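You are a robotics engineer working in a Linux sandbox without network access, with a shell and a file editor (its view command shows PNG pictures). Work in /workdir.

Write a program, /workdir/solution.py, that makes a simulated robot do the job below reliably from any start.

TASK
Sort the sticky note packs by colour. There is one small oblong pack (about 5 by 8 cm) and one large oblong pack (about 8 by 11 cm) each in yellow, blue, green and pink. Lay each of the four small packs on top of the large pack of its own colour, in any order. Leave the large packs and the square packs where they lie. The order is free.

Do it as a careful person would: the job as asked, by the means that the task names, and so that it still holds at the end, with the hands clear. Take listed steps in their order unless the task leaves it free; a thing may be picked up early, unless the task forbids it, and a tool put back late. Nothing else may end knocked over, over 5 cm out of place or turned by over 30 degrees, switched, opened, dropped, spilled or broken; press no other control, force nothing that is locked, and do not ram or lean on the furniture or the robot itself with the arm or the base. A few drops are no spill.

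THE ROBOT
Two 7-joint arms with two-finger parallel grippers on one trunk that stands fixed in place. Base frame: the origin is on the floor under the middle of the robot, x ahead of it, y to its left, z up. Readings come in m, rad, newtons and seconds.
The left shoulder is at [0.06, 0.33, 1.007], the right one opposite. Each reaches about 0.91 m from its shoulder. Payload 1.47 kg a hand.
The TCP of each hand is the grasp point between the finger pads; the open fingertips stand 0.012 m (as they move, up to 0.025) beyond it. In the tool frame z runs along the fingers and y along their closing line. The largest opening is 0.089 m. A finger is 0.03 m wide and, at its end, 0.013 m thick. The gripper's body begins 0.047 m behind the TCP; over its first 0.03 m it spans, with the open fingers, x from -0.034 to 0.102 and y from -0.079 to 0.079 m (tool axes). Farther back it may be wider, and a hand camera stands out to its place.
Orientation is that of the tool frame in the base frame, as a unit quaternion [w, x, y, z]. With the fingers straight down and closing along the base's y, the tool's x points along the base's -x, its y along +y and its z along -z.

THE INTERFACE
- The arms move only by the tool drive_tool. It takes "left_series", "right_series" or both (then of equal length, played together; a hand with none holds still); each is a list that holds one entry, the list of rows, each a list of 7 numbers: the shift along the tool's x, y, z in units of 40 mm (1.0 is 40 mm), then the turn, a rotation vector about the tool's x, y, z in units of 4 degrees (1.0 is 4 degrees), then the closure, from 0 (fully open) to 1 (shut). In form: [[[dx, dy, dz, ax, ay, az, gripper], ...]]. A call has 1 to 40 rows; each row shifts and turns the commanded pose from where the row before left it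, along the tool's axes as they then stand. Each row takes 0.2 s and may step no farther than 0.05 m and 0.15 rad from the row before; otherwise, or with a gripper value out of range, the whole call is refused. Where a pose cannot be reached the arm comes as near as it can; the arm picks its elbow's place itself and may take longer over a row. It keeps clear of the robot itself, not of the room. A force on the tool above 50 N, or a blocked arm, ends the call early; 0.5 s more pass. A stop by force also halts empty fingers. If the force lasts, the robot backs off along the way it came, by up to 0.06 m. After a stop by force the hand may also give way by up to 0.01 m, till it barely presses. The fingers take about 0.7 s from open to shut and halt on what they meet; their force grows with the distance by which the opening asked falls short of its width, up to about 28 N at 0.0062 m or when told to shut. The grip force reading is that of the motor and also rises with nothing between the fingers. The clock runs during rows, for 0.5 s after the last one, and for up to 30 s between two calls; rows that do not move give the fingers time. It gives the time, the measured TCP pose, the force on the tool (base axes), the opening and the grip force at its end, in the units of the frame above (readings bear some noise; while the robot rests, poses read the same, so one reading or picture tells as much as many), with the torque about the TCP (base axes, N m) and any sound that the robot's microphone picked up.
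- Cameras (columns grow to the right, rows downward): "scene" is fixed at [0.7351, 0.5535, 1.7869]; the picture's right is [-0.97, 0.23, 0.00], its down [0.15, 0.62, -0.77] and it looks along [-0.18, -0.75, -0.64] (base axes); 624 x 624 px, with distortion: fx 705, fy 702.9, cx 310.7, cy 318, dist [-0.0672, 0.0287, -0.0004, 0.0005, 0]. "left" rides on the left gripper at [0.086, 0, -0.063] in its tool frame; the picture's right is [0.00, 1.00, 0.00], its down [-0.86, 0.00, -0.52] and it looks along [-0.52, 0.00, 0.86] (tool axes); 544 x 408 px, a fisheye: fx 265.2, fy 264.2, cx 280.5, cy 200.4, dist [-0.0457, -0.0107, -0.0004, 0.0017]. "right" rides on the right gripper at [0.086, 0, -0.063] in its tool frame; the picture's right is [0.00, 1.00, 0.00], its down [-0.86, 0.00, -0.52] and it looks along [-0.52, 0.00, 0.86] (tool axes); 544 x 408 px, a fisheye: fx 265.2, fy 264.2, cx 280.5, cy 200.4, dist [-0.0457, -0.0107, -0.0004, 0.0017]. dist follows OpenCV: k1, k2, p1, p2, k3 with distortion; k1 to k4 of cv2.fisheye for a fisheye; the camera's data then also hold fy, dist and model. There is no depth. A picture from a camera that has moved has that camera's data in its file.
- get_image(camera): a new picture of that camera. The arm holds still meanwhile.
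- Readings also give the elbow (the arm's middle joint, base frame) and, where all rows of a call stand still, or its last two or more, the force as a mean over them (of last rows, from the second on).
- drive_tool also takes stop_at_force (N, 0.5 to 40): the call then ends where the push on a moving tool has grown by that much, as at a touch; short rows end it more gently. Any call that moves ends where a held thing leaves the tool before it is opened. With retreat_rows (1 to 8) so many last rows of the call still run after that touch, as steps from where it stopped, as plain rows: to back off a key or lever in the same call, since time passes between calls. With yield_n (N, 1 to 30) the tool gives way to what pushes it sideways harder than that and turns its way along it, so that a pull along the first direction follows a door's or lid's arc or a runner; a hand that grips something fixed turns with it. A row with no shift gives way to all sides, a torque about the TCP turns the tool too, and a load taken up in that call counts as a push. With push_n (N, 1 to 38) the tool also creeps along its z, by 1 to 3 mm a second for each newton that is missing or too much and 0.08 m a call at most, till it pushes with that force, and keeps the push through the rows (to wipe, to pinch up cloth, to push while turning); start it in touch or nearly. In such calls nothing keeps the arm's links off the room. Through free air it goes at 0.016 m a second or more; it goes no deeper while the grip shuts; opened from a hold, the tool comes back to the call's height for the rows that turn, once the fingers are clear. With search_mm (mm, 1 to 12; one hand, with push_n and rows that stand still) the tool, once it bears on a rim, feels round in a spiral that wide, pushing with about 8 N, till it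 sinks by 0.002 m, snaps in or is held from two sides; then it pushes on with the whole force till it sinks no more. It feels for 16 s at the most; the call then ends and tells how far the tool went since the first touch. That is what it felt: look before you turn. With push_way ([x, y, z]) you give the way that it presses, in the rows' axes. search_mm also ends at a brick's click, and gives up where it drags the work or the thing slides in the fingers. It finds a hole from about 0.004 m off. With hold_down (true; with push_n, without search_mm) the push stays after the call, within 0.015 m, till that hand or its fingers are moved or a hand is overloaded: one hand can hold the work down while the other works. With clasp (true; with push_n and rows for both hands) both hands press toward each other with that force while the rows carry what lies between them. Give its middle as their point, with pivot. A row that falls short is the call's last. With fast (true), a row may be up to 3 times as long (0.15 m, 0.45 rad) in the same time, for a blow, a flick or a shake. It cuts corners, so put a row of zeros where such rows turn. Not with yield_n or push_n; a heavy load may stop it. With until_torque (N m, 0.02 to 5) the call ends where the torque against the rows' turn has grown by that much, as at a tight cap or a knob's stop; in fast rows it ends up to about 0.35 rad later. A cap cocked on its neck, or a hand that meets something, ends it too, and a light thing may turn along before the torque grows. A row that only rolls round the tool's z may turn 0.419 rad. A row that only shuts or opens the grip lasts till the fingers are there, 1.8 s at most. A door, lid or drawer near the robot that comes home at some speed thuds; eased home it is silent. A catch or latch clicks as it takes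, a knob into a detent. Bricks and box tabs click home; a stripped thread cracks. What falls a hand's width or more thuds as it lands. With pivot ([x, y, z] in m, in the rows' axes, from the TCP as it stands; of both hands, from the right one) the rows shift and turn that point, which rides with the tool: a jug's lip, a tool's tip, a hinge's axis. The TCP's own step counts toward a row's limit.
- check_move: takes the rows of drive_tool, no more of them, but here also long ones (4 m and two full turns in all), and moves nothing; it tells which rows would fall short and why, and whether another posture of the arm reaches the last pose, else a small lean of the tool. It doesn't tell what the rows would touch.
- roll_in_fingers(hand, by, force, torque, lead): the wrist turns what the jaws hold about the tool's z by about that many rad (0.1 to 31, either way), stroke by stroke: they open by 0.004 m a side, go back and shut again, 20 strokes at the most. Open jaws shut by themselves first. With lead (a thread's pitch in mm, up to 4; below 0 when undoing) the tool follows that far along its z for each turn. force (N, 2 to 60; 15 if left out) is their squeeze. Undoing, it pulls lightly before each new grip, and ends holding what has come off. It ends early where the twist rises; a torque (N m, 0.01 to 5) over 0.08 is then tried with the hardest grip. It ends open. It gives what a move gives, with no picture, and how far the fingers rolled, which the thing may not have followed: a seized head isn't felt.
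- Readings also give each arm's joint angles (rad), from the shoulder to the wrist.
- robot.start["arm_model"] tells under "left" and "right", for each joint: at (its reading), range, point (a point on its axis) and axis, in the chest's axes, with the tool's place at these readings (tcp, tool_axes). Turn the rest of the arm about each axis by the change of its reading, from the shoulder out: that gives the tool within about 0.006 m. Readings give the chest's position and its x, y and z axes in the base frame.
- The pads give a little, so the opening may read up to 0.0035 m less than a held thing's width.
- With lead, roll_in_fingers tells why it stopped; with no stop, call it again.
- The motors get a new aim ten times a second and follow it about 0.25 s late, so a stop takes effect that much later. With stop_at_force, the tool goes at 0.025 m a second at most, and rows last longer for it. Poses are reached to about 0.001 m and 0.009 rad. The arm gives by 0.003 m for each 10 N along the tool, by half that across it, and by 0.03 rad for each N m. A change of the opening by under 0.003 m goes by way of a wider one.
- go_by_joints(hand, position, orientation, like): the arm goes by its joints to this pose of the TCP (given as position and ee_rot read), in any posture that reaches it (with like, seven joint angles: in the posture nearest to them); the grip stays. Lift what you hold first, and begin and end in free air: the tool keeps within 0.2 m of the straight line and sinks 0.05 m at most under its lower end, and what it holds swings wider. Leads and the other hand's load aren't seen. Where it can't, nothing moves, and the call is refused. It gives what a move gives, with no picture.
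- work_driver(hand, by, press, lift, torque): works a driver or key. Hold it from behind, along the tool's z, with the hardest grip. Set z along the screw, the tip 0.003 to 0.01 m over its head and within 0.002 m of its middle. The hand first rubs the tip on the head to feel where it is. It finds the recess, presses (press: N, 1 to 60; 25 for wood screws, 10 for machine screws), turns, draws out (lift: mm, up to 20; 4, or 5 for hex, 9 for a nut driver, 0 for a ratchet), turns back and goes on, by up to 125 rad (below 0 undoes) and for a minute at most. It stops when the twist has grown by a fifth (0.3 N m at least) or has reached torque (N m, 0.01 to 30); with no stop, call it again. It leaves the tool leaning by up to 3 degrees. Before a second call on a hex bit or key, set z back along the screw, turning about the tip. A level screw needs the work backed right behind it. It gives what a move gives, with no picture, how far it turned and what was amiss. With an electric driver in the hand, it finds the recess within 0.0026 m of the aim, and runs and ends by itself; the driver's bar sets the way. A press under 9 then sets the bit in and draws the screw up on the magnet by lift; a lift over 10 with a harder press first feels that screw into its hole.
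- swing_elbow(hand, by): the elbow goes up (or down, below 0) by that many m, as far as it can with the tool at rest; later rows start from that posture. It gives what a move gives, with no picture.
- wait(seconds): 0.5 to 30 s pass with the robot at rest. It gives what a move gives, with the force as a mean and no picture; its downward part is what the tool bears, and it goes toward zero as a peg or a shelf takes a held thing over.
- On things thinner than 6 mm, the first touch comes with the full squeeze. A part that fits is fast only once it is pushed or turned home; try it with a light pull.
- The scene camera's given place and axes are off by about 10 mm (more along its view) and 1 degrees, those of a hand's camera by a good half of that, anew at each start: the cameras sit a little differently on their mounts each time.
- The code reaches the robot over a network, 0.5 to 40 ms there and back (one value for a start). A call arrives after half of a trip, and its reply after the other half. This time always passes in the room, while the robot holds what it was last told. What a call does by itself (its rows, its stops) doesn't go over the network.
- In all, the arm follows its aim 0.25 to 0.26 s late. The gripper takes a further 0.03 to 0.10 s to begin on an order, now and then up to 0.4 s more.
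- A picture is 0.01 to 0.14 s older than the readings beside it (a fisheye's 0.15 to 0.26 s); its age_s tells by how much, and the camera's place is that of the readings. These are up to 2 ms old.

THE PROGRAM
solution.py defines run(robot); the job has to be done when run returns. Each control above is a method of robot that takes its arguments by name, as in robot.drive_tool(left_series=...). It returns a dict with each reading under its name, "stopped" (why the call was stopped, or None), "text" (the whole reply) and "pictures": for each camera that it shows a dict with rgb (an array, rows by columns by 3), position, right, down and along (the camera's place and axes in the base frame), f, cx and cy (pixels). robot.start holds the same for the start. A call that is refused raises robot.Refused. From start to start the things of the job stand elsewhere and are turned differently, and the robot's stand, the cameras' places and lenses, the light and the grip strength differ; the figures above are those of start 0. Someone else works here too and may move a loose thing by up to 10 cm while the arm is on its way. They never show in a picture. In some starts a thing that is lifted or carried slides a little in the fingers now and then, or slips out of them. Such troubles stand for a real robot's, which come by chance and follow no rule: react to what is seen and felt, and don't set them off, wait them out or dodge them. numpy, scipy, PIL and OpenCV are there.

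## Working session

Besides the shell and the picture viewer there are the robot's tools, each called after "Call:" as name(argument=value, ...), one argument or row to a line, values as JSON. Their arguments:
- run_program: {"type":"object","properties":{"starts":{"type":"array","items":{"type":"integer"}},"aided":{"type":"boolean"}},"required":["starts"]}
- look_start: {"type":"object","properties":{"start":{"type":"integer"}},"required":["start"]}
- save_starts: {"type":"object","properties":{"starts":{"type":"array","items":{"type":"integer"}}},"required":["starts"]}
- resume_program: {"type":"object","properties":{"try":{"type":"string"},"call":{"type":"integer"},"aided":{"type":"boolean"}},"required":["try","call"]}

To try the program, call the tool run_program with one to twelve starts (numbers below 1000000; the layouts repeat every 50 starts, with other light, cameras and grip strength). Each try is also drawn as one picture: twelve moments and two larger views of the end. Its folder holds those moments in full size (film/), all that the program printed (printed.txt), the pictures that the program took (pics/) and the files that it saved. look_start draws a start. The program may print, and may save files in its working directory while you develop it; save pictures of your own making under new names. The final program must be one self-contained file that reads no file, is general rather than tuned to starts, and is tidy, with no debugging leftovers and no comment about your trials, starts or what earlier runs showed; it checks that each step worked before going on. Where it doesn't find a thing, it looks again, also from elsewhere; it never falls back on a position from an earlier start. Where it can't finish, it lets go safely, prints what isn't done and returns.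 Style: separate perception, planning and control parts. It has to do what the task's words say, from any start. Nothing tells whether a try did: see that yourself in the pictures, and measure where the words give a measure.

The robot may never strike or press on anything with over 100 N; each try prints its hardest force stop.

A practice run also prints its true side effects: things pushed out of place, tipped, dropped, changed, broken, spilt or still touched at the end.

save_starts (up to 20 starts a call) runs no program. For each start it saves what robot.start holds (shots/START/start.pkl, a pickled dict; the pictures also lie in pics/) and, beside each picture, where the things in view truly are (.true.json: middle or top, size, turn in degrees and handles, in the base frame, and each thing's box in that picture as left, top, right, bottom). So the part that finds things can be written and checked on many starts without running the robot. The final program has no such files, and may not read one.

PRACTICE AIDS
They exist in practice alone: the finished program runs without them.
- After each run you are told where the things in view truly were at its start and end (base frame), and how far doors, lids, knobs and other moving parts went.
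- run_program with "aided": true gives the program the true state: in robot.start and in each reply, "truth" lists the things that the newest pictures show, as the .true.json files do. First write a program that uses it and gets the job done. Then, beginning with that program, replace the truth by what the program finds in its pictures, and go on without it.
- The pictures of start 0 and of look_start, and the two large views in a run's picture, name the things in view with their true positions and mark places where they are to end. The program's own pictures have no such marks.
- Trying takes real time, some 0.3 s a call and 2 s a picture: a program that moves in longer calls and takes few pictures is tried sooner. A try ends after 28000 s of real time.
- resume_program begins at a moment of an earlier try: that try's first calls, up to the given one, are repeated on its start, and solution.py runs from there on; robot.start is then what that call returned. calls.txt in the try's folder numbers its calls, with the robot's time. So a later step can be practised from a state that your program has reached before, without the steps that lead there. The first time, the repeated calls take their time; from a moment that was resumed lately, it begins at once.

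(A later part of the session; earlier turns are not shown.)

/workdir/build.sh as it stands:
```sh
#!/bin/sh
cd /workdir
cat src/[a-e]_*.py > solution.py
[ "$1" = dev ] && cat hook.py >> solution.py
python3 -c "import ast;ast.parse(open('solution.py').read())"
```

Call:
run_program(
  starts=[200,201,202,203,204,205,207,208,209,210,211,212],
  aided=true,
)

```text
start 200: the program ran to its end; ended at 305 s after 254 calls; force stops 0; side effects: none; picture: runs/022_start200/film.png
truly, at the start (base frame, m): small sticky note pack middle [0.56, -0.139, 0.925], turned -24.0 degrees; large sticky note pack middle [0.693, -0.561, 0.925], turned -129.0 degrees; small sticky note pack middle [0.789, -0.483, 0.933], turned -63.0 degrees; large sticky note pack middle [0.609, -0.648, 0.925], turned -130.0 degrees; small sticky note pack middle [0.856, -0.407, 0.925], turned -49.0 degrees; large sticky note pack middle [0.512, -0.741, 0.925], turned -138.0 degrees; small sticky note pack middle [0.548, -0.003, 0.925], turned 139.0 degrees; large sticky note pack middle [0.425, -0.822, 0.925], turned -139.0 degrees; square sticky note pack middle [0.399, -0.612, 0.925], turned -139.0 degrees; square sticky note pack middle [0.531, -0.577, 0.925], turned -126.0 degrees; bottle cap middle [0.493, -0.49, 0.826], turned -136.0 degrees; bottle cap middle [0.448, -0.535, 0.826], turned -134.0 degrees; bottle cap middle [0.537, -0.445, 0.826], turned -132.0 degrees; bottle cap middle [0.403, -0.58, 0.826], turned -139.0 degrees; bottle cap middle [0.358, -0.625, 0.826], turned -130.0 degrees; square sticky note pack middle [0.356, -0.754, 0.925], turned -138.0 degrees
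truly, at the end (base frame, m): small sticky note pack middle [0.695, -0.563, 0.935], turned -39.0 degrees; large sticky note pack middle [0.693, -0.561, 0.925], turned -129.0 degrees; small sticky note pack middle [0.612, -0.648, 0.935], turned -40.0 degrees; large sticky note pack middle [0.609, -0.648, 0.925], turned -130.0 degrees; small sticky note pack middle [0.512, -0.739, 0.935], turned -53.0 degrees; large sticky note pack middle [0.512, -0.741, 0.925], turned -138.0 degrees; small sticky note pack middle [0.426, -0.823, 0.935], turned 121.0 degrees; large sticky note pack middle [0.426, -0.823, 0.925], turned -139.0 degrees; square sticky note pack middle [0.399, -0.612, 0.925], turned -139.0 degrees; square sticky note pack middle [0.531, -0.577, 0.925], turned -126.0 degrees; bottle cap middle [0.448, -0.535, 0.826], turned -134.0 degrees; square sticky note pack middle [0.356, -0.754, 0.925], turned -138.0 degrees; bottle cap middle [0.403, -0.58, 0.826], turned -139.0 degrees; bottle cap middle [0.493, -0.49, 0.826], turned -136.0 degrees; bottle cap middle [0.358, -0.625, 0.826], turned -130.0 degrees; bottle cap middle [0.537, -0.445, 0.826], turned -132.0 degrees
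blue: the pack slipped out of the fingers
blue: the pack slipped out of the fingers
blue: the pack slipped out of the fingers
yellow: the pack slipped out of the fingers
Done: each small pack lies on the large pack of its colour.
t=305s cpu=46s calls=254 views=35 h=0.9192

start 201: the program ran to its end; ended at 220 s after 166 calls; force stops 0; side effects: none; picture: runs/022_start201/film.png
truly, at the start (base frame, m): small sticky note pack middle [0.434, 0.595, 0.925], turned 20.0 degrees; large sticky note pack middle [0.737, 0.393, 0.925], turned -84.0 degrees; small sticky note pack middle [0.749, 0.516, 0.933], turned -18.0 degrees; large sticky note pack middle [0.738, 0.272, 0.925], turned -86.0 degrees; small sticky note pack middle [0.707, 0.662, 0.925], turned -19.0 degrees; large sticky note pack middle [0.736, 0.138, 0.925], turned -93.0 degrees; small sticky note pack middle [0.275, 0.687, 0.925], turned -83.0 degrees; large sticky note pack middle [0.732, 0.019, 0.925], turned -94.0 degrees; square sticky note pack middle [0.565, 0.149, 0.925], turned -94.0 degrees; square sticky note pack middle [0.635, 0.019, 0.925], turned -93.0 degrees; bottle cap middle [0.545, 0.047, 0.826], turned -90.0 degrees; bottle cap middle [0.545, 0.111, 0.826], turned -85.0 degrees; bottle cap middle [0.545, -0.016, 0.826], turned -86.0 degrees; face mask pouch middle [0.586, -0.188, 1.003], turned -94.0 degrees; bottle cap middle [0.545, 0.174, 0.826], turned -94.0 degrees; square sticky note pack middle [0.438, 0.709, 0.925], turned -73.0 degrees
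truly, at the end (base frame, m): small sticky note pack middle [0.74, 0.393, 0.935], turned 6.0 degrees; large sticky note pack middle [0.738, 0.393, 0.925], turned -84.0 degrees; small sticky note pack middle [0.738, 0.274, 0.935], turned 4.0 degrees; large sticky note pack middle [0.738, 0.272, 0.925], turned -86.0 degrees; small sticky note pack middle [0.735, 0.14, 0.935], turned -3.0 degrees; large sticky note pack middle [0.736, 0.137, 0.925], turned -93.0 degrees; small sticky note pack middle [0.734, 0.02, 0.935], turned 166.0 degrees; large sticky note pack middle [0.732, 0.019, 0.925], turned -94.0 degrees; arm sleeve pack middle [0.586, -0.482, 1.035], turned -93.0 degrees; arm sleeve pack middle [0.61, -0.426, 1.016], turned -92.0 degrees; arm sleeve pack middle [0.633, -0.436, 0.998], turned -96.0 degrees; arm sleeve pack middle [0.666, -0.621, 1.045], turned -85.0 degrees; face mask pouch middle [0.592, -0.296, 1.001], turned -98.0 degrees; arm sleeve pack middle [0.666, -0.601, 1.024], turned -91.0 degrees; arm sleeve pack middle [0.662, -0.592, 1.002], turned -88.0 degrees; square sticky note pack middle [0.438, 0.709, 0.925], turned -73.0 degrees
pink: a finger landed on something
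pink: a pack was not seen where it was expected
Done: each small pack lies on the large pack of its colour.
t=220s cpu=38s calls=166 views=27 h=0.9204

start 202: the program ran to its end; ended at 293 s after 231 calls; force stops 0; side effects: none; picture: runs/022_start202/film.png
truly, at the start (base frame, m): small sticky note pack middle [0.568, -0.17, 0.925], turned -149.0 degrees; large sticky note pack middle [0.708, -0.629, 0.927], turned -128.0 degrees; small sticky note pack middle [0.789, -0.554, 0.933], turned -63.0 degrees; large sticky note pack middle [0.609, -0.718, 0.925], turned -130.0 degrees; small sticky note pack middle [0.873, -0.412, 0.925], turned -50.0 degrees; large sticky note pack middle [0.512, -0.812, 0.925], turned -138.0 degrees; small sticky note pack middle [0.651, -0.024, 0.925], turned 143.0 degrees; large sticky note pack middle [0.425, -0.893, 0.925], turned -139.0 degrees; square sticky note pack middle [0.399, -0.683, 0.925], turned -139.0 degrees; square sticky note pack middle [0.531, -0.648, 0.925], turned -126.0 degrees; bottle cap middle [0.448, -0.606, 0.826], turned -134.0 degrees; bottle cap middle [0.492, -0.561, 0.826], turned -136.0 degrees; bottle cap middle [0.537, -0.516, 0.826], turned -132.0 degrees; bottle cap middle [0.499, -0.629, 0.826], turned -135.0 degrees
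truly, at the end (base frame, m): small sticky note pack middle [0.705, -0.629, 0.937], turned 142.0 degrees; large sticky note pack middle [0.709, -0.629, 0.927], turned -128.0 degrees; small sticky note pack middle [0.611, -0.717, 0.935], turned -40.0 degrees; large sticky note pack middle [0.609, -0.719, 0.925], turned -130.0 degrees; small sticky note pack middle [0.512, -0.809, 0.935], turned -61.0 degrees; large sticky note pack middle [0.512, -0.812, 0.925], turned -138.0 degrees; small sticky note pack middle [0.425, -0.893, 0.935], turned 121.0 degrees; large sticky note pack middle [0.425, -0.893, 0.925], turned -139.0 degrees; square sticky note pack middle [0.399, -0.683, 0.925], turned -139.0 degrees; square sticky note pack middle [0.531, -0.648, 0.925], turned -126.0 degrees; bottle cap middle [0.492, -0.561, 0.826], turned -136.0 degrees; bottle cap middle [0.448, -0.606, 0.826], turned -134.0 degrees; bottle cap middle [0.537, -0.516, 0.826], turned -132.0 degrees; bottle cap middle [0.499, -0.629, 0.826], turned -135.0 degrees
green: the fingers did not close on the pack
Done: each small pack lies on the large pack of its colour.
t=293s cpu=47s calls=231 views=27 h=0.9200

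start 203: the program ran to its end; ended at 252 s after 187 calls; force stops 0; side effects: none; picture: runs/022_start203/film.png
truly, at the start (base frame, m): small sticky note pack middle [0.385, 0.588, 0.925], turned 11.0 degrees; large sticky note pack middle [0.737, 0.393, 0.925], turned -84.0 degrees; small sticky note pack middle [0.749, 0.516, 0.933], turned -18.0 degrees; large sticky note pack middle [0.738, 0.272, 0.925], turned -86.0 degrees; small sticky note pack middle [0.743, 0.617, 0.925], turned -4.0 degrees; large sticky note pack middle [0.736, 0.138, 0.925], turned -93.0 degrees; small sticky note pack middle [0.243, 0.644, 0.925], turned 124.0 degrees; large sticky note pack middle [0.732, 0.019, 0.925], turned -94.0 degrees; square sticky note pack middle [0.565, 0.149, 0.925], turned -94.0 degrees; square sticky note pack middle [0.635, 0.019, 0.925], turned -93.0 degrees; face mask pouch middle [0.586, -0.188, 1.003], turned -94.0 degrees; face mask pouch middle [0.637, -0.171, 0.998], turned -92.0 degrees; square sticky note pack middle [0.438, 0.709, 0.925], turned -73.0 degrees; square sticky note pack middle [0.633, 0.267, 0.925], turned -81.0 degrees; face mask pouch middle [0.676, -0.178, 0.996], turned -93.0 degrees; square sticky note pack middle [0.691, 0.55, 0.925], turned -105.0 degrees
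truly, at the end (base frame, m): small sticky note pack middle [0.739, 0.393, 0.935], turned 6.0 degrees; large sticky note pack middle [0.737, 0.393, 0.925], turned -84.0 degrees; small sticky note pack middle [0.739, 0.274, 0.935], turned 4.0 degrees; large sticky note pack middle [0.738, 0.272, 0.925], turned -86.0 degrees; small sticky note pack middle [0.734, 0.14, 0.935], turned -3.0 degrees; large sticky note pack middle [0.736, 0.138, 0.925], turned -93.0 degrees; small sticky note pack middle [0.732, 0.012, 0.935], turned -14.0 degrees; large sticky note pack middle [0.732, 0.019, 0.925], turned -94.0 degrees; arm sleeve pack middle [0.586, -0.482, 1.035], turned -93.0 degrees; arm sleeve pack middle [0.61, -0.426, 1.016], turned -92.0 degrees; arm sleeve pack middle [0.633, -0.436, 0.998], turned -96.0 degrees; arm sleeve pack middle [0.666, -0.621, 1.045], turned -85.0 degrees; face mask pouch middle [0.592, -0.296, 1.001], turned -98.0 degrees; arm sleeve pack middle [0.666, -0.601, 1.024], turned -91.0 degrees; arm sleeve pack middle [0.662, -0.592, 1.002], turned -88.0 degrees; square sticky note pack middle [0.438, 0.709, 0.925], turned -73.0 degrees
green: the fingers did not close on the pack
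Done: each small pack lies on the large pack of its colour.
t=252s cpu=41s calls=187 views=27 h=0.9199

start 204: the program ran to its end; ended at 307 s after 247 calls; force stops 0; side effects: none; picture: runs/022_start204/film.png
truly, at the start (base frame, m): small sticky note pack middle [0.507, 0.57, 0.925], turned 115.0 degrees; large sticky note pack middle [0.737, 0.393, 0.925], turned -84.0 degrees; small sticky note pack middle [0.749, 0.516, 0.933], turned -18.0 degrees; large sticky note pack middle [0.738, 0.272, 0.925], turned -86.0 degrees; small sticky note pack middle [0.743, 0.617, 0.925], turned -4.0 degrees; large sticky note pack middle [0.716, 0.141, 0.925], turned 2.0 degrees; small sticky note pack middle [0.312, 0.674, 0.925], turned 122.0 degrees; large sticky note pack middle [0.732, 0.019, 0.925], turned -94.0 degrees; square sticky note pack middle [0.565, 0.149, 0.925], turned -94.0 degrees; square sticky note pack middle [0.438, 0.709, 0.925], turned -73.0 degrees; square sticky note pack middle [0.635, 0.019, 0.925], turned -93.0 degrees; face mask pouch middle [0.586, -0.188, 1.003], turned -94.0 degrees; face mask pouch middle [0.637, -0.171, 0.998], turned -92.0 degrees; square sticky note pack middle [0.691, 0.55, 0.925], turned -105.0 degrees; face mask pouch middle [0.676, -0.178, 0.996], turned -93.0 degrees; square sticky note pack middle [0.633, 0.267, 0.925], turned -81.0 degrees
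truly, at the end (base frame, m): small sticky note pack middle [0.737, 0.393, 0.935], turned 6.0 degrees; large sticky note pack middle [0.737, 0.393, 0.925], turned -84.0 degrees; small sticky note pack middle [0.739, 0.274, 0.935], turned 4.0 degrees; large sticky note pack middle [0.738, 0.272, 0.925], turned -86.0 degrees; small sticky note pack middle [0.712, 0.141, 0.935], turned 11.0 degrees; large sticky note pack middle [0.716, 0.141, 0.925], turned 2.0 degrees; small sticky note pack middle [0.731, 0.014, 0.935], turned -14.0 degrees; large sticky note pack middle [0.732, 0.019, 0.925], turned -94.0 degrees; arm sleeve pack middle [0.586, -0.482, 1.035], turned -93.0 degrees; arm sleeve pack middle [0.61, -0.426, 1.016], turned -92.0 degrees; arm sleeve pack middle [0.633, -0.436, 0.998], turned -96.0 degrees; face mask pouch middle [0.592, -0.296, 1.001], turned -98.0 degrees; arm sleeve pack middle [0.666, -0.621, 1.045], turned -85.0 degrees; arm sleeve pack middle [0.666, -0.601, 1.024], turned -91.0 degrees; arm sleeve pack middle [0.662, -0.592, 1.002], turned -88.0 degrees; arm sleeve pack middle [0.666, -0.6, 0.981], turned -92.0 degrees
pink: the pack slipped out of the fingers
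pink: the pack slipped out of the fingers
yellow: the pack slipped out of the fingers
Done: each small pack lies on the large pack of its colour.
t=307s cpu=45s calls=247 views=31 h=0.9203

start 205: the program ran to its end; ended at 233 s after 187 calls; force stops 0; side effects: none; picture: runs/022_start205/film.png
truly, at the start (base frame, m): small sticky note pack middle [0.289, 0.597, 0.925], turned -87.0 degrees; large sticky note pack middle [0.637, 0.393, 0.925], turned -84.0 degrees; small sticky note pack middle [0.649, 0.516, 0.933], turned -18.0 degrees; large sticky note pack middle [0.638, 0.272, 0.925], turned -86.0 degrees; small sticky note pack middle [0.643, 0.617, 0.925], turned -4.0 degrees; large sticky note pack middle [0.636, 0.138, 0.925], turned -93.0 degrees; small sticky note pack middle [0.163, 0.652, 0.925], turned -56.0 degrees; large sticky note pack middle [0.632, 0.019, 0.925], turned -94.0 degrees; face mask pouch middle [0.486, -0.188, 1.003], turned -94.0 degrees; square sticky note pack middle [0.535, 0.019, 0.925], turned -93.0 degrees; square sticky note pack middle [0.465, 0.149, 0.925], turned -94.0 degrees; face mask pouch middle [0.537, -0.171, 0.998], turned -92.0 degrees; face mask pouch middle [0.576, -0.178, 0.996], turned -93.0 degrees; bottle cap middle [0.445, -0.016, 0.826], turned -86.0 degrees; bottle cap middle [0.445, 0.047, 0.826], turned -90.0 degrees; bottle cap middle [0.445, 0.111, 0.826], turned -85.0 degrees
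truly, at the end (base frame, m): small sticky note pack middle [0.635, 0.394, 0.935], turned -174.0 degrees; large sticky note pack middle [0.637, 0.393, 0.925], turned -84.0 degrees; small sticky note pack middle [0.64, 0.275, 0.935], turned 4.0 degrees; large sticky note pack middle [0.638, 0.273, 0.925], turned -86.0 degrees; small sticky note pack middle [0.634, 0.138, 0.935], turned -5.0 degrees; large sticky note pack middle [0.636, 0.138, 0.925], turned -93.0 degrees; small sticky note pack middle [0.634, 0.019, 0.935], turned 166.0 degrees; large sticky note pack middle [0.632, 0.019, 0.925], turned -94.0 degrees; arm sleeve pack middle [0.486, -0.482, 1.035], turned -93.0 degrees; arm sleeve pack middle [0.51, -0.426, 1.016], turned -92.0 degrees; arm sleeve pack middle [0.533, -0.436, 0.998], turned -96.0 degrees; arm sleeve pack middle [0.566, -0.621, 1.045], turned -85.0 degrees; arm sleeve pack middle [0.566, -0.601, 1.024], turned -91.0 degrees; arm sleeve pack middle [0.562, -0.592, 1.002], turned -88.0 degrees; face mask pouch middle [0.492, -0.296, 1.001], turned -98.0 degrees; face mask pouch middle [0.588, -0.393, 0.985], turned -90.0 degrees
Done: each small pack lies on the large pack of its colour.
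t=233s cpu=39s calls=187 views=25 h=0.9208

start 207: the program ran to its end; ended at 241 s after 204 calls; force stops 0; side effects: none; picture: runs/022_start207/film.png
truly, at the start (base frame, m): small sticky note pack middle [0.238, 0.64, 0.925], turned 94.0 degrees; large sticky note pack middle [0.637, 0.393, 0.925], turned -84.0 degrees; small sticky note pack middle [0.649, 0.516, 0.933], turned -18.0 degrees; large sticky note pack middle [0.638, 0.272, 0.925], turned -86.0 degrees; small sticky note pack middle [0.643, 0.617, 0.925], turned -4.0 degrees; large sticky note pack middle [0.636, 0.138, 0.925], turned -93.0 degrees; small sticky note pack middle [0.197, 0.744, 0.925], turned 86.0 degrees; large sticky note pack middle [0.632, 0.019, 0.925], turned -94.0 degrees; square sticky note pack middle [0.535, 0.019, 0.925], turned -93.0 degrees; face mask pouch middle [0.486, -0.188, 1.003], turned -94.0 degrees; square sticky note pack middle [0.465, 0.149, 0.925], turned -94.0 degrees; face mask pouch middle [0.537, -0.171, 0.998], turned -92.0 degrees; face mask pouch middle [0.576, -0.178, 0.996], turned -93.0 degrees; bottle cap middle [0.445, -0.016, 0.826], turned -86.0 degrees; bottle cap middle [0.445, 0.047, 0.826], turned -90.0 degrees; bottle cap middle [0.445, 0.111, 0.826], turned -85.0 degrees
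truly, at the end (base frame, m): small sticky note pack middle [0.64, 0.394, 0.935], turned 6.0 degrees; large sticky note pack middle [0.637, 0.393, 0.925], turned -84.0 degrees; small sticky note pack middle [0.638, 0.276, 0.935], turned 4.0 degrees; large sticky note pack middle [0.639, 0.272, 0.925], turned -86.0 degrees; small sticky note pack middle [0.636, 0.14, 0.935], turned -7.0 degrees; large sticky note pack middle [0.636, 0.138, 0.925], turned -93.0 degrees; small sticky note pack middle [0.632, 0.014, 0.935], turned -14.0 degrees; large sticky note pack middle [0.632, 0.019, 0.925], turned -94.0 degrees; arm sleeve pack middle [0.486, -0.482, 1.035], turned -93.0 degrees; arm sleeve pack middle [0.51, -0.426, 1.016], turned -92.0 degrees; arm sleeve pack middle [0.533, -0.436, 0.998], turned -96.0 degrees; arm sleeve pack middle [0.566, -0.621, 1.045], turned -85.0 degrees; arm sleeve pack middle [0.566, -0.601, 1.024], turned -91.0 degrees; arm sleeve pack middle [0.562, -0.592, 1.002], turned -88.0 degrees; face mask pouch middle [0.492, -0.296, 1.001], turned -98.0 degrees; face mask pouch middle [0.588, -0.393, 0.985], turned -90.0 degrees
pink: the fingers did not close on the pack
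Done: each small pack lies on the large pack of its colour.
t=241s cpu=36s calls=204 views=28 h=0.9214

start 208: the program ran to its end; ended at 253 s after 208 calls; force stops 0; side effects: none; picture: runs/022_start208/film.png
truly, at the start (base frame, m): small sticky note pack middle [0.392, 0.604, 0.925], turned -157.0 degrees; large sticky note pack middle [0.673, 0.406, 0.925], turned -14.0 degrees; small sticky note pack middle [0.699, 0.516, 0.933], turned -18.0 degrees; large sticky note pack middle [0.688, 0.272, 0.925], turned -86.0 degrees; small sticky note pack middle [0.693, 0.617, 0.925], turned -4.0 degrees; large sticky note pack middle [0.686, 0.138, 0.925], turned -93.0 degrees; small sticky note pack middle [0.204, 0.717, 0.925], turned -144.0 degrees; large sticky note pack middle [0.682, 0.019, 0.925], turned -94.0 degrees; face mask pouch middle [0.536, -0.188, 1.003], turned -94.0 degrees; square sticky note pack middle [0.515, 0.149, 0.925], turned -94.0 degrees; face mask pouch middle [0.587, -0.171, 0.998], turned -92.0 degrees; square sticky note pack middle [0.585, 0.019, 0.925], turned -93.0 degrees; face mask pouch middle [0.626, -0.178, 0.996], turned -93.0 degrees; face mask pouch middle [0.542, -0.296, 1.001], turned -98.0 degrees; square sticky note pack middle [0.583, 0.267, 0.925], turned -81.0 degrees; arm sleeve pack middle [0.664, -0.235, 0.981], turned 0.0 degrees
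truly, at the end (base frame, m): small sticky note pack middle [0.672, 0.406, 0.935], turned 157.0 degrees; large sticky note pack middle [0.673, 0.406, 0.925], turned -14.0 degrees; small sticky note pack middle [0.689, 0.275, 0.935], turned 5.0 degrees; large sticky note pack middle [0.688, 0.272, 0.925], turned -86.0 degrees; small sticky note pack middle [0.684, 0.138, 0.935], turned -8.0 degrees; large sticky note pack middle [0.686, 0.138, 0.925], turned -93.0 degrees; small sticky note pack middle [0.684, 0.018, 0.935], turned 165.0 degrees; large sticky note pack middle [0.682, 0.019, 0.925], turned -94.0 degrees; arm sleeve pack middle [0.536, -0.482, 1.035], turned -93.0 degrees; arm sleeve pack middle [0.56, -0.426, 1.016], turned -92.0 degrees; arm sleeve pack middle [0.583, -0.436, 0.998], turned -96.0 degrees; arm sleeve pack middle [0.616, -0.621, 1.045], turned -85.0 degrees; arm sleeve pack middle [0.616, -0.601, 1.024], turned -91.0 degrees; face mask pouch middle [0.542, -0.296, 1.001], turned -98.0 degrees; arm sleeve pack middle [0.612, -0.592, 1.002], turned -88.0 degrees; face mask pouch middle [0.638, -0.393, 0.985], turned -90.0 degrees
Done: each small pack lies on the large pack of its colour.
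t=253s cpu=35s calls=208 views=25 h=0.9204

start 209: the program ran to its end; ended at 195 s after 149 calls; force stops 0; side effects: none; picture: runs/022_start209/film.png
truly, at the start (base frame, m): small sticky note pack middle [0.398, 0.582, 0.925], turned -61.0 degrees; large sticky note pack middle [0.687, 0.393, 0.925], turned -84.0 degrees; small sticky note pack middle [0.699, 0.516, 0.933], turned -18.0 degrees; large sticky note pack middle [0.688, 0.272, 0.925], turned -86.0 degrees; small sticky note pack middle [0.693, 0.617, 0.925], turned -4.0 degrees; large sticky note pack middle [0.686, 0.138, 0.925], turned -93.0 degrees; small sticky note pack middle [0.234, 0.671, 0.925], turned 82.0 degrees; large sticky note pack middle [0.682, 0.019, 0.925], turned -94.0 degrees; square sticky note pack middle [0.388, 0.709, 0.925], turned -73.0 degrees; face mask pouch middle [0.536, -0.188, 1.003], turned -94.0 degrees; square sticky note pack middle [0.515, 0.149, 0.925], turned -94.0 degrees; face mask pouch middle [0.587, -0.171, 0.998], turned -92.0 degrees; square sticky note pack middle [0.585, 0.019, 0.925], turned -93.0 degrees; square sticky note pack middle [0.641, 0.55, 0.925], turned -105.0 degrees; square sticky note pack middle [0.369, 0.832, 0.925], turned -111.0 degrees; square sticky note pack middle [0.583, 0.267, 0.925], turned -81.0 degrees
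truly, at the end (base frame, m): small sticky note pack middle [0.686, 0.392, 0.935], turned -174.0 degrees; large sticky note pack middle [0.687, 0.393, 0.925], turned -84.0 degrees; small sticky note pack middle [0.689, 0.277, 0.935], turned 4.0 degrees; large sticky note pack middle [0.688, 0.272, 0.925], turned -86.0 degrees; small sticky note pack middle [0.686, 0.14, 0.935], turned -5.0 degrees; large sticky note pack middle [0.686, 0.138, 0.925], turned -93.0 degrees; small sticky note pack middle [0.681, 0.014, 0.935], turned -14.0 degrees; large sticky note pack middle [0.682, 0.019, 0.925], turned -94.0 degrees; arm sleeve pack middle [0.536, -0.482, 1.035], turned -93.0 degrees; arm sleeve pack middle [0.56, -0.426, 1.016], turned -92.0 degrees; arm sleeve pack middle [0.583, -0.436, 0.998], turned -96.0 degrees; arm sleeve pack middle [0.616, -0.621, 1.045], turned -85.0 degrees; arm sleeve pack middle [0.616, -0.601, 1.024], turned -91.0 degrees; face mask pouch middle [0.542, -0.296, 1.001], turned -98.0 degrees; arm sleeve pack middle [0.612, -0.592, 1.002], turned -88.0 degrees; face mask pouch middle [0.638, -0.393, 0.985], turned -90.0 degrees
Done: each small pack lies on the large pack of its colour.
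t=195s cpu=33s calls=149 views=25 h=0.9204

start 210: the program ran to its end; ended at 226 s after 183 calls; force stops 0; side effects: none; picture: runs/022_start210/film.png
truly, at the start (base frame, m): small sticky note pack middle [0.562, -0.139, 0.925], turned -127.0 degrees; large sticky note pack middle [0.683, -0.529, 0.925], turned 39.0 degrees; small sticky note pack middle [0.789, -0.483, 0.933], turned -63.0 degrees; large sticky note pack middle [0.609, -0.648, 0.925], turned -130.0 degrees; small sticky note pack middle [0.878, -0.356, 0.925], turned -65.0 degrees; large sticky note pack middle [0.512, -0.741, 0.925], turned -138.0 degrees; small sticky note pack middle [0.593, 0.023, 0.925], turned -30.0 degrees; large sticky note pack middle [0.425, -0.822, 0.925], turned -139.0 degrees; square sticky note pack middle [0.399, -0.612, 0.925], turned -139.0 degrees; square sticky note pack middle [0.531, -0.577, 0.925], turned -126.0 degrees; bottle cap middle [0.493, -0.49, 0.826], turned -136.0 degrees; bottle cap middle [0.448, -0.535, 0.826], turned -134.0 degrees; bottle cap middle [0.537, -0.445, 0.826], turned -132.0 degrees; bottle cap middle [0.499, -0.558, 0.826], turned -135.0 degrees; bottle cap middle [0.453, -0.603, 0.826], turned -131.0 degrees; square sticky note pack middle [0.356, -0.754, 0.925], turned -138.0 degrees
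truly, at the end (base frame, m): small sticky note pack middle [0.683, -0.528, 0.935], turned 129.0 degrees; large sticky note pack middle [0.683, -0.529, 0.925], turned 39.0 degrees; small sticky note pack middle [0.611, -0.648, 0.935], turned -40.0 degrees; large sticky note pack middle [0.609, -0.648, 0.925], turned -131.0 degrees; small sticky note pack middle [0.513, -0.739, 0.935], turned -51.0 degrees; large sticky note pack middle [0.512, -0.741, 0.925], turned -138.0 degrees; small sticky note pack middle [0.422, -0.826, 0.935], turned -59.0 degrees; large sticky note pack middle [0.426, -0.822, 0.925], turned -139.0 degrees; square sticky note pack middle [0.399, -0.612, 0.925], turned -139.0 degrees; square sticky note pack middle [0.531, -0.577, 0.925], turned -126.0 degrees; bottle cap middle [0.448, -0.535, 0.826], turned -134.0 degrees; square sticky note pack middle [0.356, -0.754, 0.925], turned -138.0 degrees; bottle cap middle [0.493, -0.49, 0.826], turned -136.0 degrees; bottle cap middle [0.499, -0.558, 0.826], turned -135.0 degrees; bottle cap middle [0.453, -0.603, 0.826], turned -131.0 degrees; bottle cap middle [0.537, -0.445, 0.826], turned -132.0 degrees
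pink: a finger landed on something
pink: a pack was not seen where it was expected
Done: each small pack lies on the large pack of its colour.
t=226s cpu=39s calls=183 views=27 h=0.9195

start 211: the program ran to its end; ended at 346 s after 288 calls; force stops 0; side effects: none; picture: runs/022_start211/film.png
truly, at the start (base frame, m): small sticky note pack middle [0.326, 0.571, 0.925], turned -91.0 degrees; large sticky note pack middle [0.687, 0.393, 0.925], turned -84.0 degrees; small sticky note pack middle [0.699, 0.516, 0.933], turned -18.0 degrees; large sticky note pack middle [0.688, 0.272, 0.925], turned -86.0 degrees; small sticky note pack middle [0.693, 0.617, 0.925], turned -4.0 degrees; large sticky note pack middle [0.671, 0.146, 0.925], turned 171.0 degrees; small sticky note pack middle [0.272, 0.689, 0.925], turned 171.0 degrees; large sticky note pack middle [0.682, 0.019, 0.925], turned -94.0 degrees; square sticky note pack middle [0.515, 0.149, 0.925], turned -94.0 degrees; face mask pouch middle [0.536, -0.188, 1.003], turned -94.0 degrees; square sticky note pack middle [0.585, 0.019, 0.925], turned -93.0 degrees; face mask pouch middle [0.587, -0.171, 0.998], turned -92.0 degrees; bottle cap middle [0.495, 0.047, 0.826], turned -90.0 degrees; bottle cap middle [0.495, -0.016, 0.826], turned -86.0 degrees; face mask pouch middle [0.626, -0.178, 0.996], turned -93.0 degrees; bottle cap middle [0.495, 0.111, 0.826], turned -85.0 degrees
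truly, at the end (base frame, m): small sticky note pack middle [0.684, 0.394, 0.935], turned -174.0 degrees; large sticky note pack middle [0.687, 0.393, 0.925], turned -84.0 degrees; small sticky note pack middle [0.687, 0.275, 0.935], turned 3.0 degrees; large sticky note pack middle [0.689, 0.272, 0.925], turned -86.0 degrees; small sticky note pack middle [0.672, 0.145, 0.935], turned 11.0 degrees; large sticky note pack middle [0.672, 0.146, 0.925], turned 171.0 degrees; small sticky note pack middle [0.683, 0.02, 0.935], turned 166.0 degrees; large sticky note pack middle [0.682, 0.019, 0.925], turned -94.0 degrees; arm sleeve pack middle [0.536, -0.482, 1.035], turned -93.0 degrees; arm sleeve pack middle [0.56, -0.426, 1.016], turned -92.0 degrees; arm sleeve pack middle [0.583, -0.436, 0.998], turned -96.0 degrees; arm sleeve pack middle [0.616, -0.621, 1.045], turned -85.0 degrees; arm sleeve pack middle [0.616, -0.601, 1.024], turned -91.0 degrees; face mask pouch middle [0.542, -0.296, 1.001], turned -98.0 degrees; arm sleeve pack middle [0.612, -0.592, 1.002], turned -88.0 degrees; face mask pouch middle [0.638, -0.393, 0.985], turned -90.0 degrees
pink: the pack slipped out of the fingers
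pink: the pack slipped out of the fingers
blue: the pack slipped out of the fingers
blue: the pack slipped out of the fingers
Done: each small pack lies on the large pack of its colour.
t=346s cpu=52s calls=288 views=35 h=0.9206

start 212: the program ran to its end; ended at 272 s after 215 calls; force stops 0; side effects: none; picture: runs/022_start212/film.png
truly, at the start (base frame, m): small sticky note pack middle [0.377, 0.595, 0.925], turned -52.0 degrees; large sticky note pack middle [0.637, 0.393, 0.925], turned -84.0 degrees; small sticky note pack middle [0.649, 0.516, 0.933], turned -18.0 degrees; large sticky note pack middle [0.638, 0.272, 0.925], turned -86.0 degrees; small sticky note pack middle [0.643, 0.617, 0.925], turned -4.0 degrees; large sticky note pack middle [0.636, 0.138, 0.925], turned -93.0 degrees; small sticky note pack middle [0.2, 0.727, 0.925], turned -6.0 degrees; large sticky note pack middle [0.632, 0.019, 0.925], turned -94.0 degrees; square sticky note pack middle [0.535, 0.019, 0.925], turned -93.0 degrees; face mask pouch middle [0.486, -0.188, 1.003], turned -94.0 degrees; square sticky note pack middle [0.465, 0.149, 0.925], turned -94.0 degrees; face mask pouch middle [0.537, -0.171, 0.998], turned -92.0 degrees; face mask pouch middle [0.576, -0.178, 0.996], turned -93.0 degrees; face mask pouch middle [0.492, -0.296, 1.001], turned -98.0 degrees; square sticky note pack middle [0.591, 0.55, 0.925], turned -105.0 degrees; square sticky note pack middle [0.533, 0.267, 0.925], turned -81.0 degrees
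truly, at the end (base frame, m): small sticky note pack middle [0.636, 0.392, 0.935], turned -174.0 degrees; large sticky note pack middle [0.637, 0.393, 0.925], turned -84.0 degrees; small sticky note pack middle [0.639, 0.276, 0.935], turned 5.0 degrees; large sticky note pack middle [0.638, 0.273, 0.925], turned -85.0 degrees; small sticky note pack middle [0.633, 0.14, 0.935], turned -4.0 degrees; large sticky note pack middle [0.636, 0.138, 0.925], turned -93.0 degrees; small sticky note pack middle [0.631, 0.013, 0.935], turned -14.0 degrees; large sticky note pack middle [0.632, 0.019, 0.925], turned -94.0 degrees; arm sleeve pack middle [0.486, -0.482, 1.035], turned -93.0 degrees; arm sleeve pack middle [0.51, -0.426, 1.016], turned -92.0 degrees; arm sleeve pack middle [0.533, -0.436, 0.998], turned -96.0 degrees; arm sleeve pack middle [0.566, -0.621, 1.045], turned -85.0 degrees; arm sleeve pack middle [0.566, -0.601, 1.024], turned -91.0 degrees; arm sleeve pack middle [0.562, -0.592, 1.002], turned -88.0 degrees; face mask pouch middle [0.492, -0.296, 1.001], turned -98.0 degrees; face mask pouch middle [0.588, -0.393, 0.985], turned -90.0 degrees
Done: each small pack lies on the large pack of its colour.
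t=272s cpu=41s calls=215 views=25 h=0.9207
```

```bash
cd /workdir; for r in 022_start202 022_start203 022_start207; do echo == $r; grep -B7 -A9 "did not close" runs/$r/trace.txt | grep -v "park\|> next_step\|> travel" | cut -c1-190; done
```

```text
== 022_start202
 158.4 c114  < next_step Transfer(right L40 p[-16.   0.  -9.] op0.08222369678982627 c1.5 [0.865 -0.401 0.9210|-39 0 -40] spot=None)
 158.4 c114  > pick(right, grasp, small-green[0.875 -0.413 0.9300|130 -0 -0])
 158.4 c114   > descend(right, grasp, 0.0030, [[0.865 -0.401 0.9310|-39 0 -40] [0.865 -0.401 0.9530|-39 0 -40]])
 163.6 c117    ! drive_tool stopped: stopped in row 9 (right hand): the force on the tool changed by as much as was asked; the 
 163.6 c117   < descend -0.0010
 168.2 c121  < pick RAISED the fingers did not close on the pack
 168.2 c121  > look_at([ 0.875 -0.413], height=0.2000, aside=0.0000)
 172.4 c126  < look_at view#13
 172.4 c126  update view#13 n=16 smb:2/-2/-1 sqy:3/0/0 sqy:2/0/0 smg:3/0/0
 172.4 c126  < next_step Transfer(right L50 p[-8.  0. -9.] op0.08644739357965256 c2.5 [0.939 -0.351 0.9210|-10 -0 -50] spot=None)
== 022_start203
 123.8 c81   < next_step Transfer(left L45 p[ 0.  0. -9.] op0.08222369678982627 c1.0 [0.747 0.616 0.9209|7 -0 -45] spot=None)
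 123.8 c81   > pick(left, grasp, small-green[0.747 0.616 0.9299|176 0 -0])
 123.8 c81    > descend(left, grasp, 0.0030, [[0.743 0.616 0.9309|7 -0 -45] [0.737 0.616 0.9529|7 0 -45]])
 128.9 c84     ! drive_tool stopped: stopped in row 9 (left hand): the force on the tool changed by as much as was asked; the c
 128.9 c84    < descend -0.0011
 134.0 c88   < pick RAISED the fingers did not close on the pack
 134.0 c88   > look_at([0.747 0.616], height=0.2000, aside=0.0000)
 138.6 c94   < look_at view#13
 138.6 c94   update view#13 n=15 smb:1/-0/0 sqy:2/-0/0 lay:1/-0/0 smg:3/-0/0
 138.6 c94   < next_step Transfer(left L40 p[-8.  0. -9.] op0.078 c0.5 [0.727 0.705 0.9209|-4 -0 -40] spot=None)
== 022_start207
  68.3 c45   update view#9 n=14 sqg:1/1/0 sqp:3/1/0 smp:4/1/0
  68.3 c45   < next_step Transfer(left L35 p[-8.  0. -9.] op0.078 c0.7 [0.192 0.736 0.9224|86 0 -35] spot=None)
  68.3 c45   > pick(left, grasp, small-pink[0.193 0.743 0.9314|86 0 0])
  68.3 c45    > descend(left, grasp, 0.0030, [[0.192 0.736 0.9324|86 0 -35] [0.192 0.736 0.9544|86 0 -35]])
  77.3 c52   < pick RAISED the fingers did not close on the pack
  77.3 c52   > look_at([0.193 0.743], height=0.2000, aside=0.0000)
  80.5 c57   < look_at view#10
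  80.5 c57   update view#10 n=14 sqg:1/1/0 sqp:3/1/0 smp:4/1/0
  80.5 c57   < next_step Transfer(left L35 p[-8.  0. -9.] op0.078 c0.9 [0.155 0.796 0.9223|88 -0 -35] spot=None)
```

```bash
cd /workdir; ./build.sh; python3 -m pyflakes solution.py 2>&1 | head; awk 'length>120{print FILENAME":"FNR": "length}' src/*.py; python3 - <<'E'
import ast,re,collections
s=open('solution.py').read();t=ast.parse(s)
names=collections.Counter(re.findall(r'[A-Za-z_]\w*',s))
defs=[n.name for n in ast.walk(t) if isinstance(n,(ast.FunctionDef,ast.ClassDef))]+[x.id for n in ast.walk(t) if isinstance(n,ast.Assign) for tg in n.targets for x in ast.walk(tg) if isinstance(x,ast.Name)]+[x.attr for n in ast.walk(t) if isinstance(n,ast.Assign) for tg in n.targets for x in ast.walk(tg) if isinstance(x,ast.Attribute)]
print([d for d in set(defs) if names[d]<2])
for f in ast.walk(t):
    if isinstance(f,ast.FunctionDef):
        used={x.id for x in ast.walk(f) if isinstance(x,ast.Name) and isinstance(x.ctx,ast.Load)}
        st={x.id for x in ast.walk(f) if isinstance(x,ast.Name) and isinstance(x.ctx,ast.Store)}
        un=[a.arg for a in f.args.args if a.arg not in used and a.arg!='self']+[x for x in st-used if x!='_']
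        if un: print(f.name,un)
E
wc solution.py
```

```text
python3.13: No module named pyflakes
src/b_perception.py:162: 121
src/b_perception.py:438: 121
src/b_perception.py:466: 121
src/c_world.py:165: 126
src/d_planning.py:238: 121
src/d_planning.py:244: 124
src/d_planning.py:266: 121
src/d_planning.py:319: 122
src/d_planning.py:322: 127
src/d_planning.py:333: 121
src/d_planning.py:372: 122
src/d_planning.py:386: 123
src/d_planning.py:436: 123
src/d_planning.py:515: 128
src/d_planning.py:528: 122
src/d_planning.py:530: 133
src/d_planning.py:564: 129
src/d_planning.py:581: 128
src/e_control.py:65: 123
src/e_control.py:243: 123
src/e_control.py:432: 124
src/e_control.py:490: 124
['run']
  1984  11568 101001 solution.py
```

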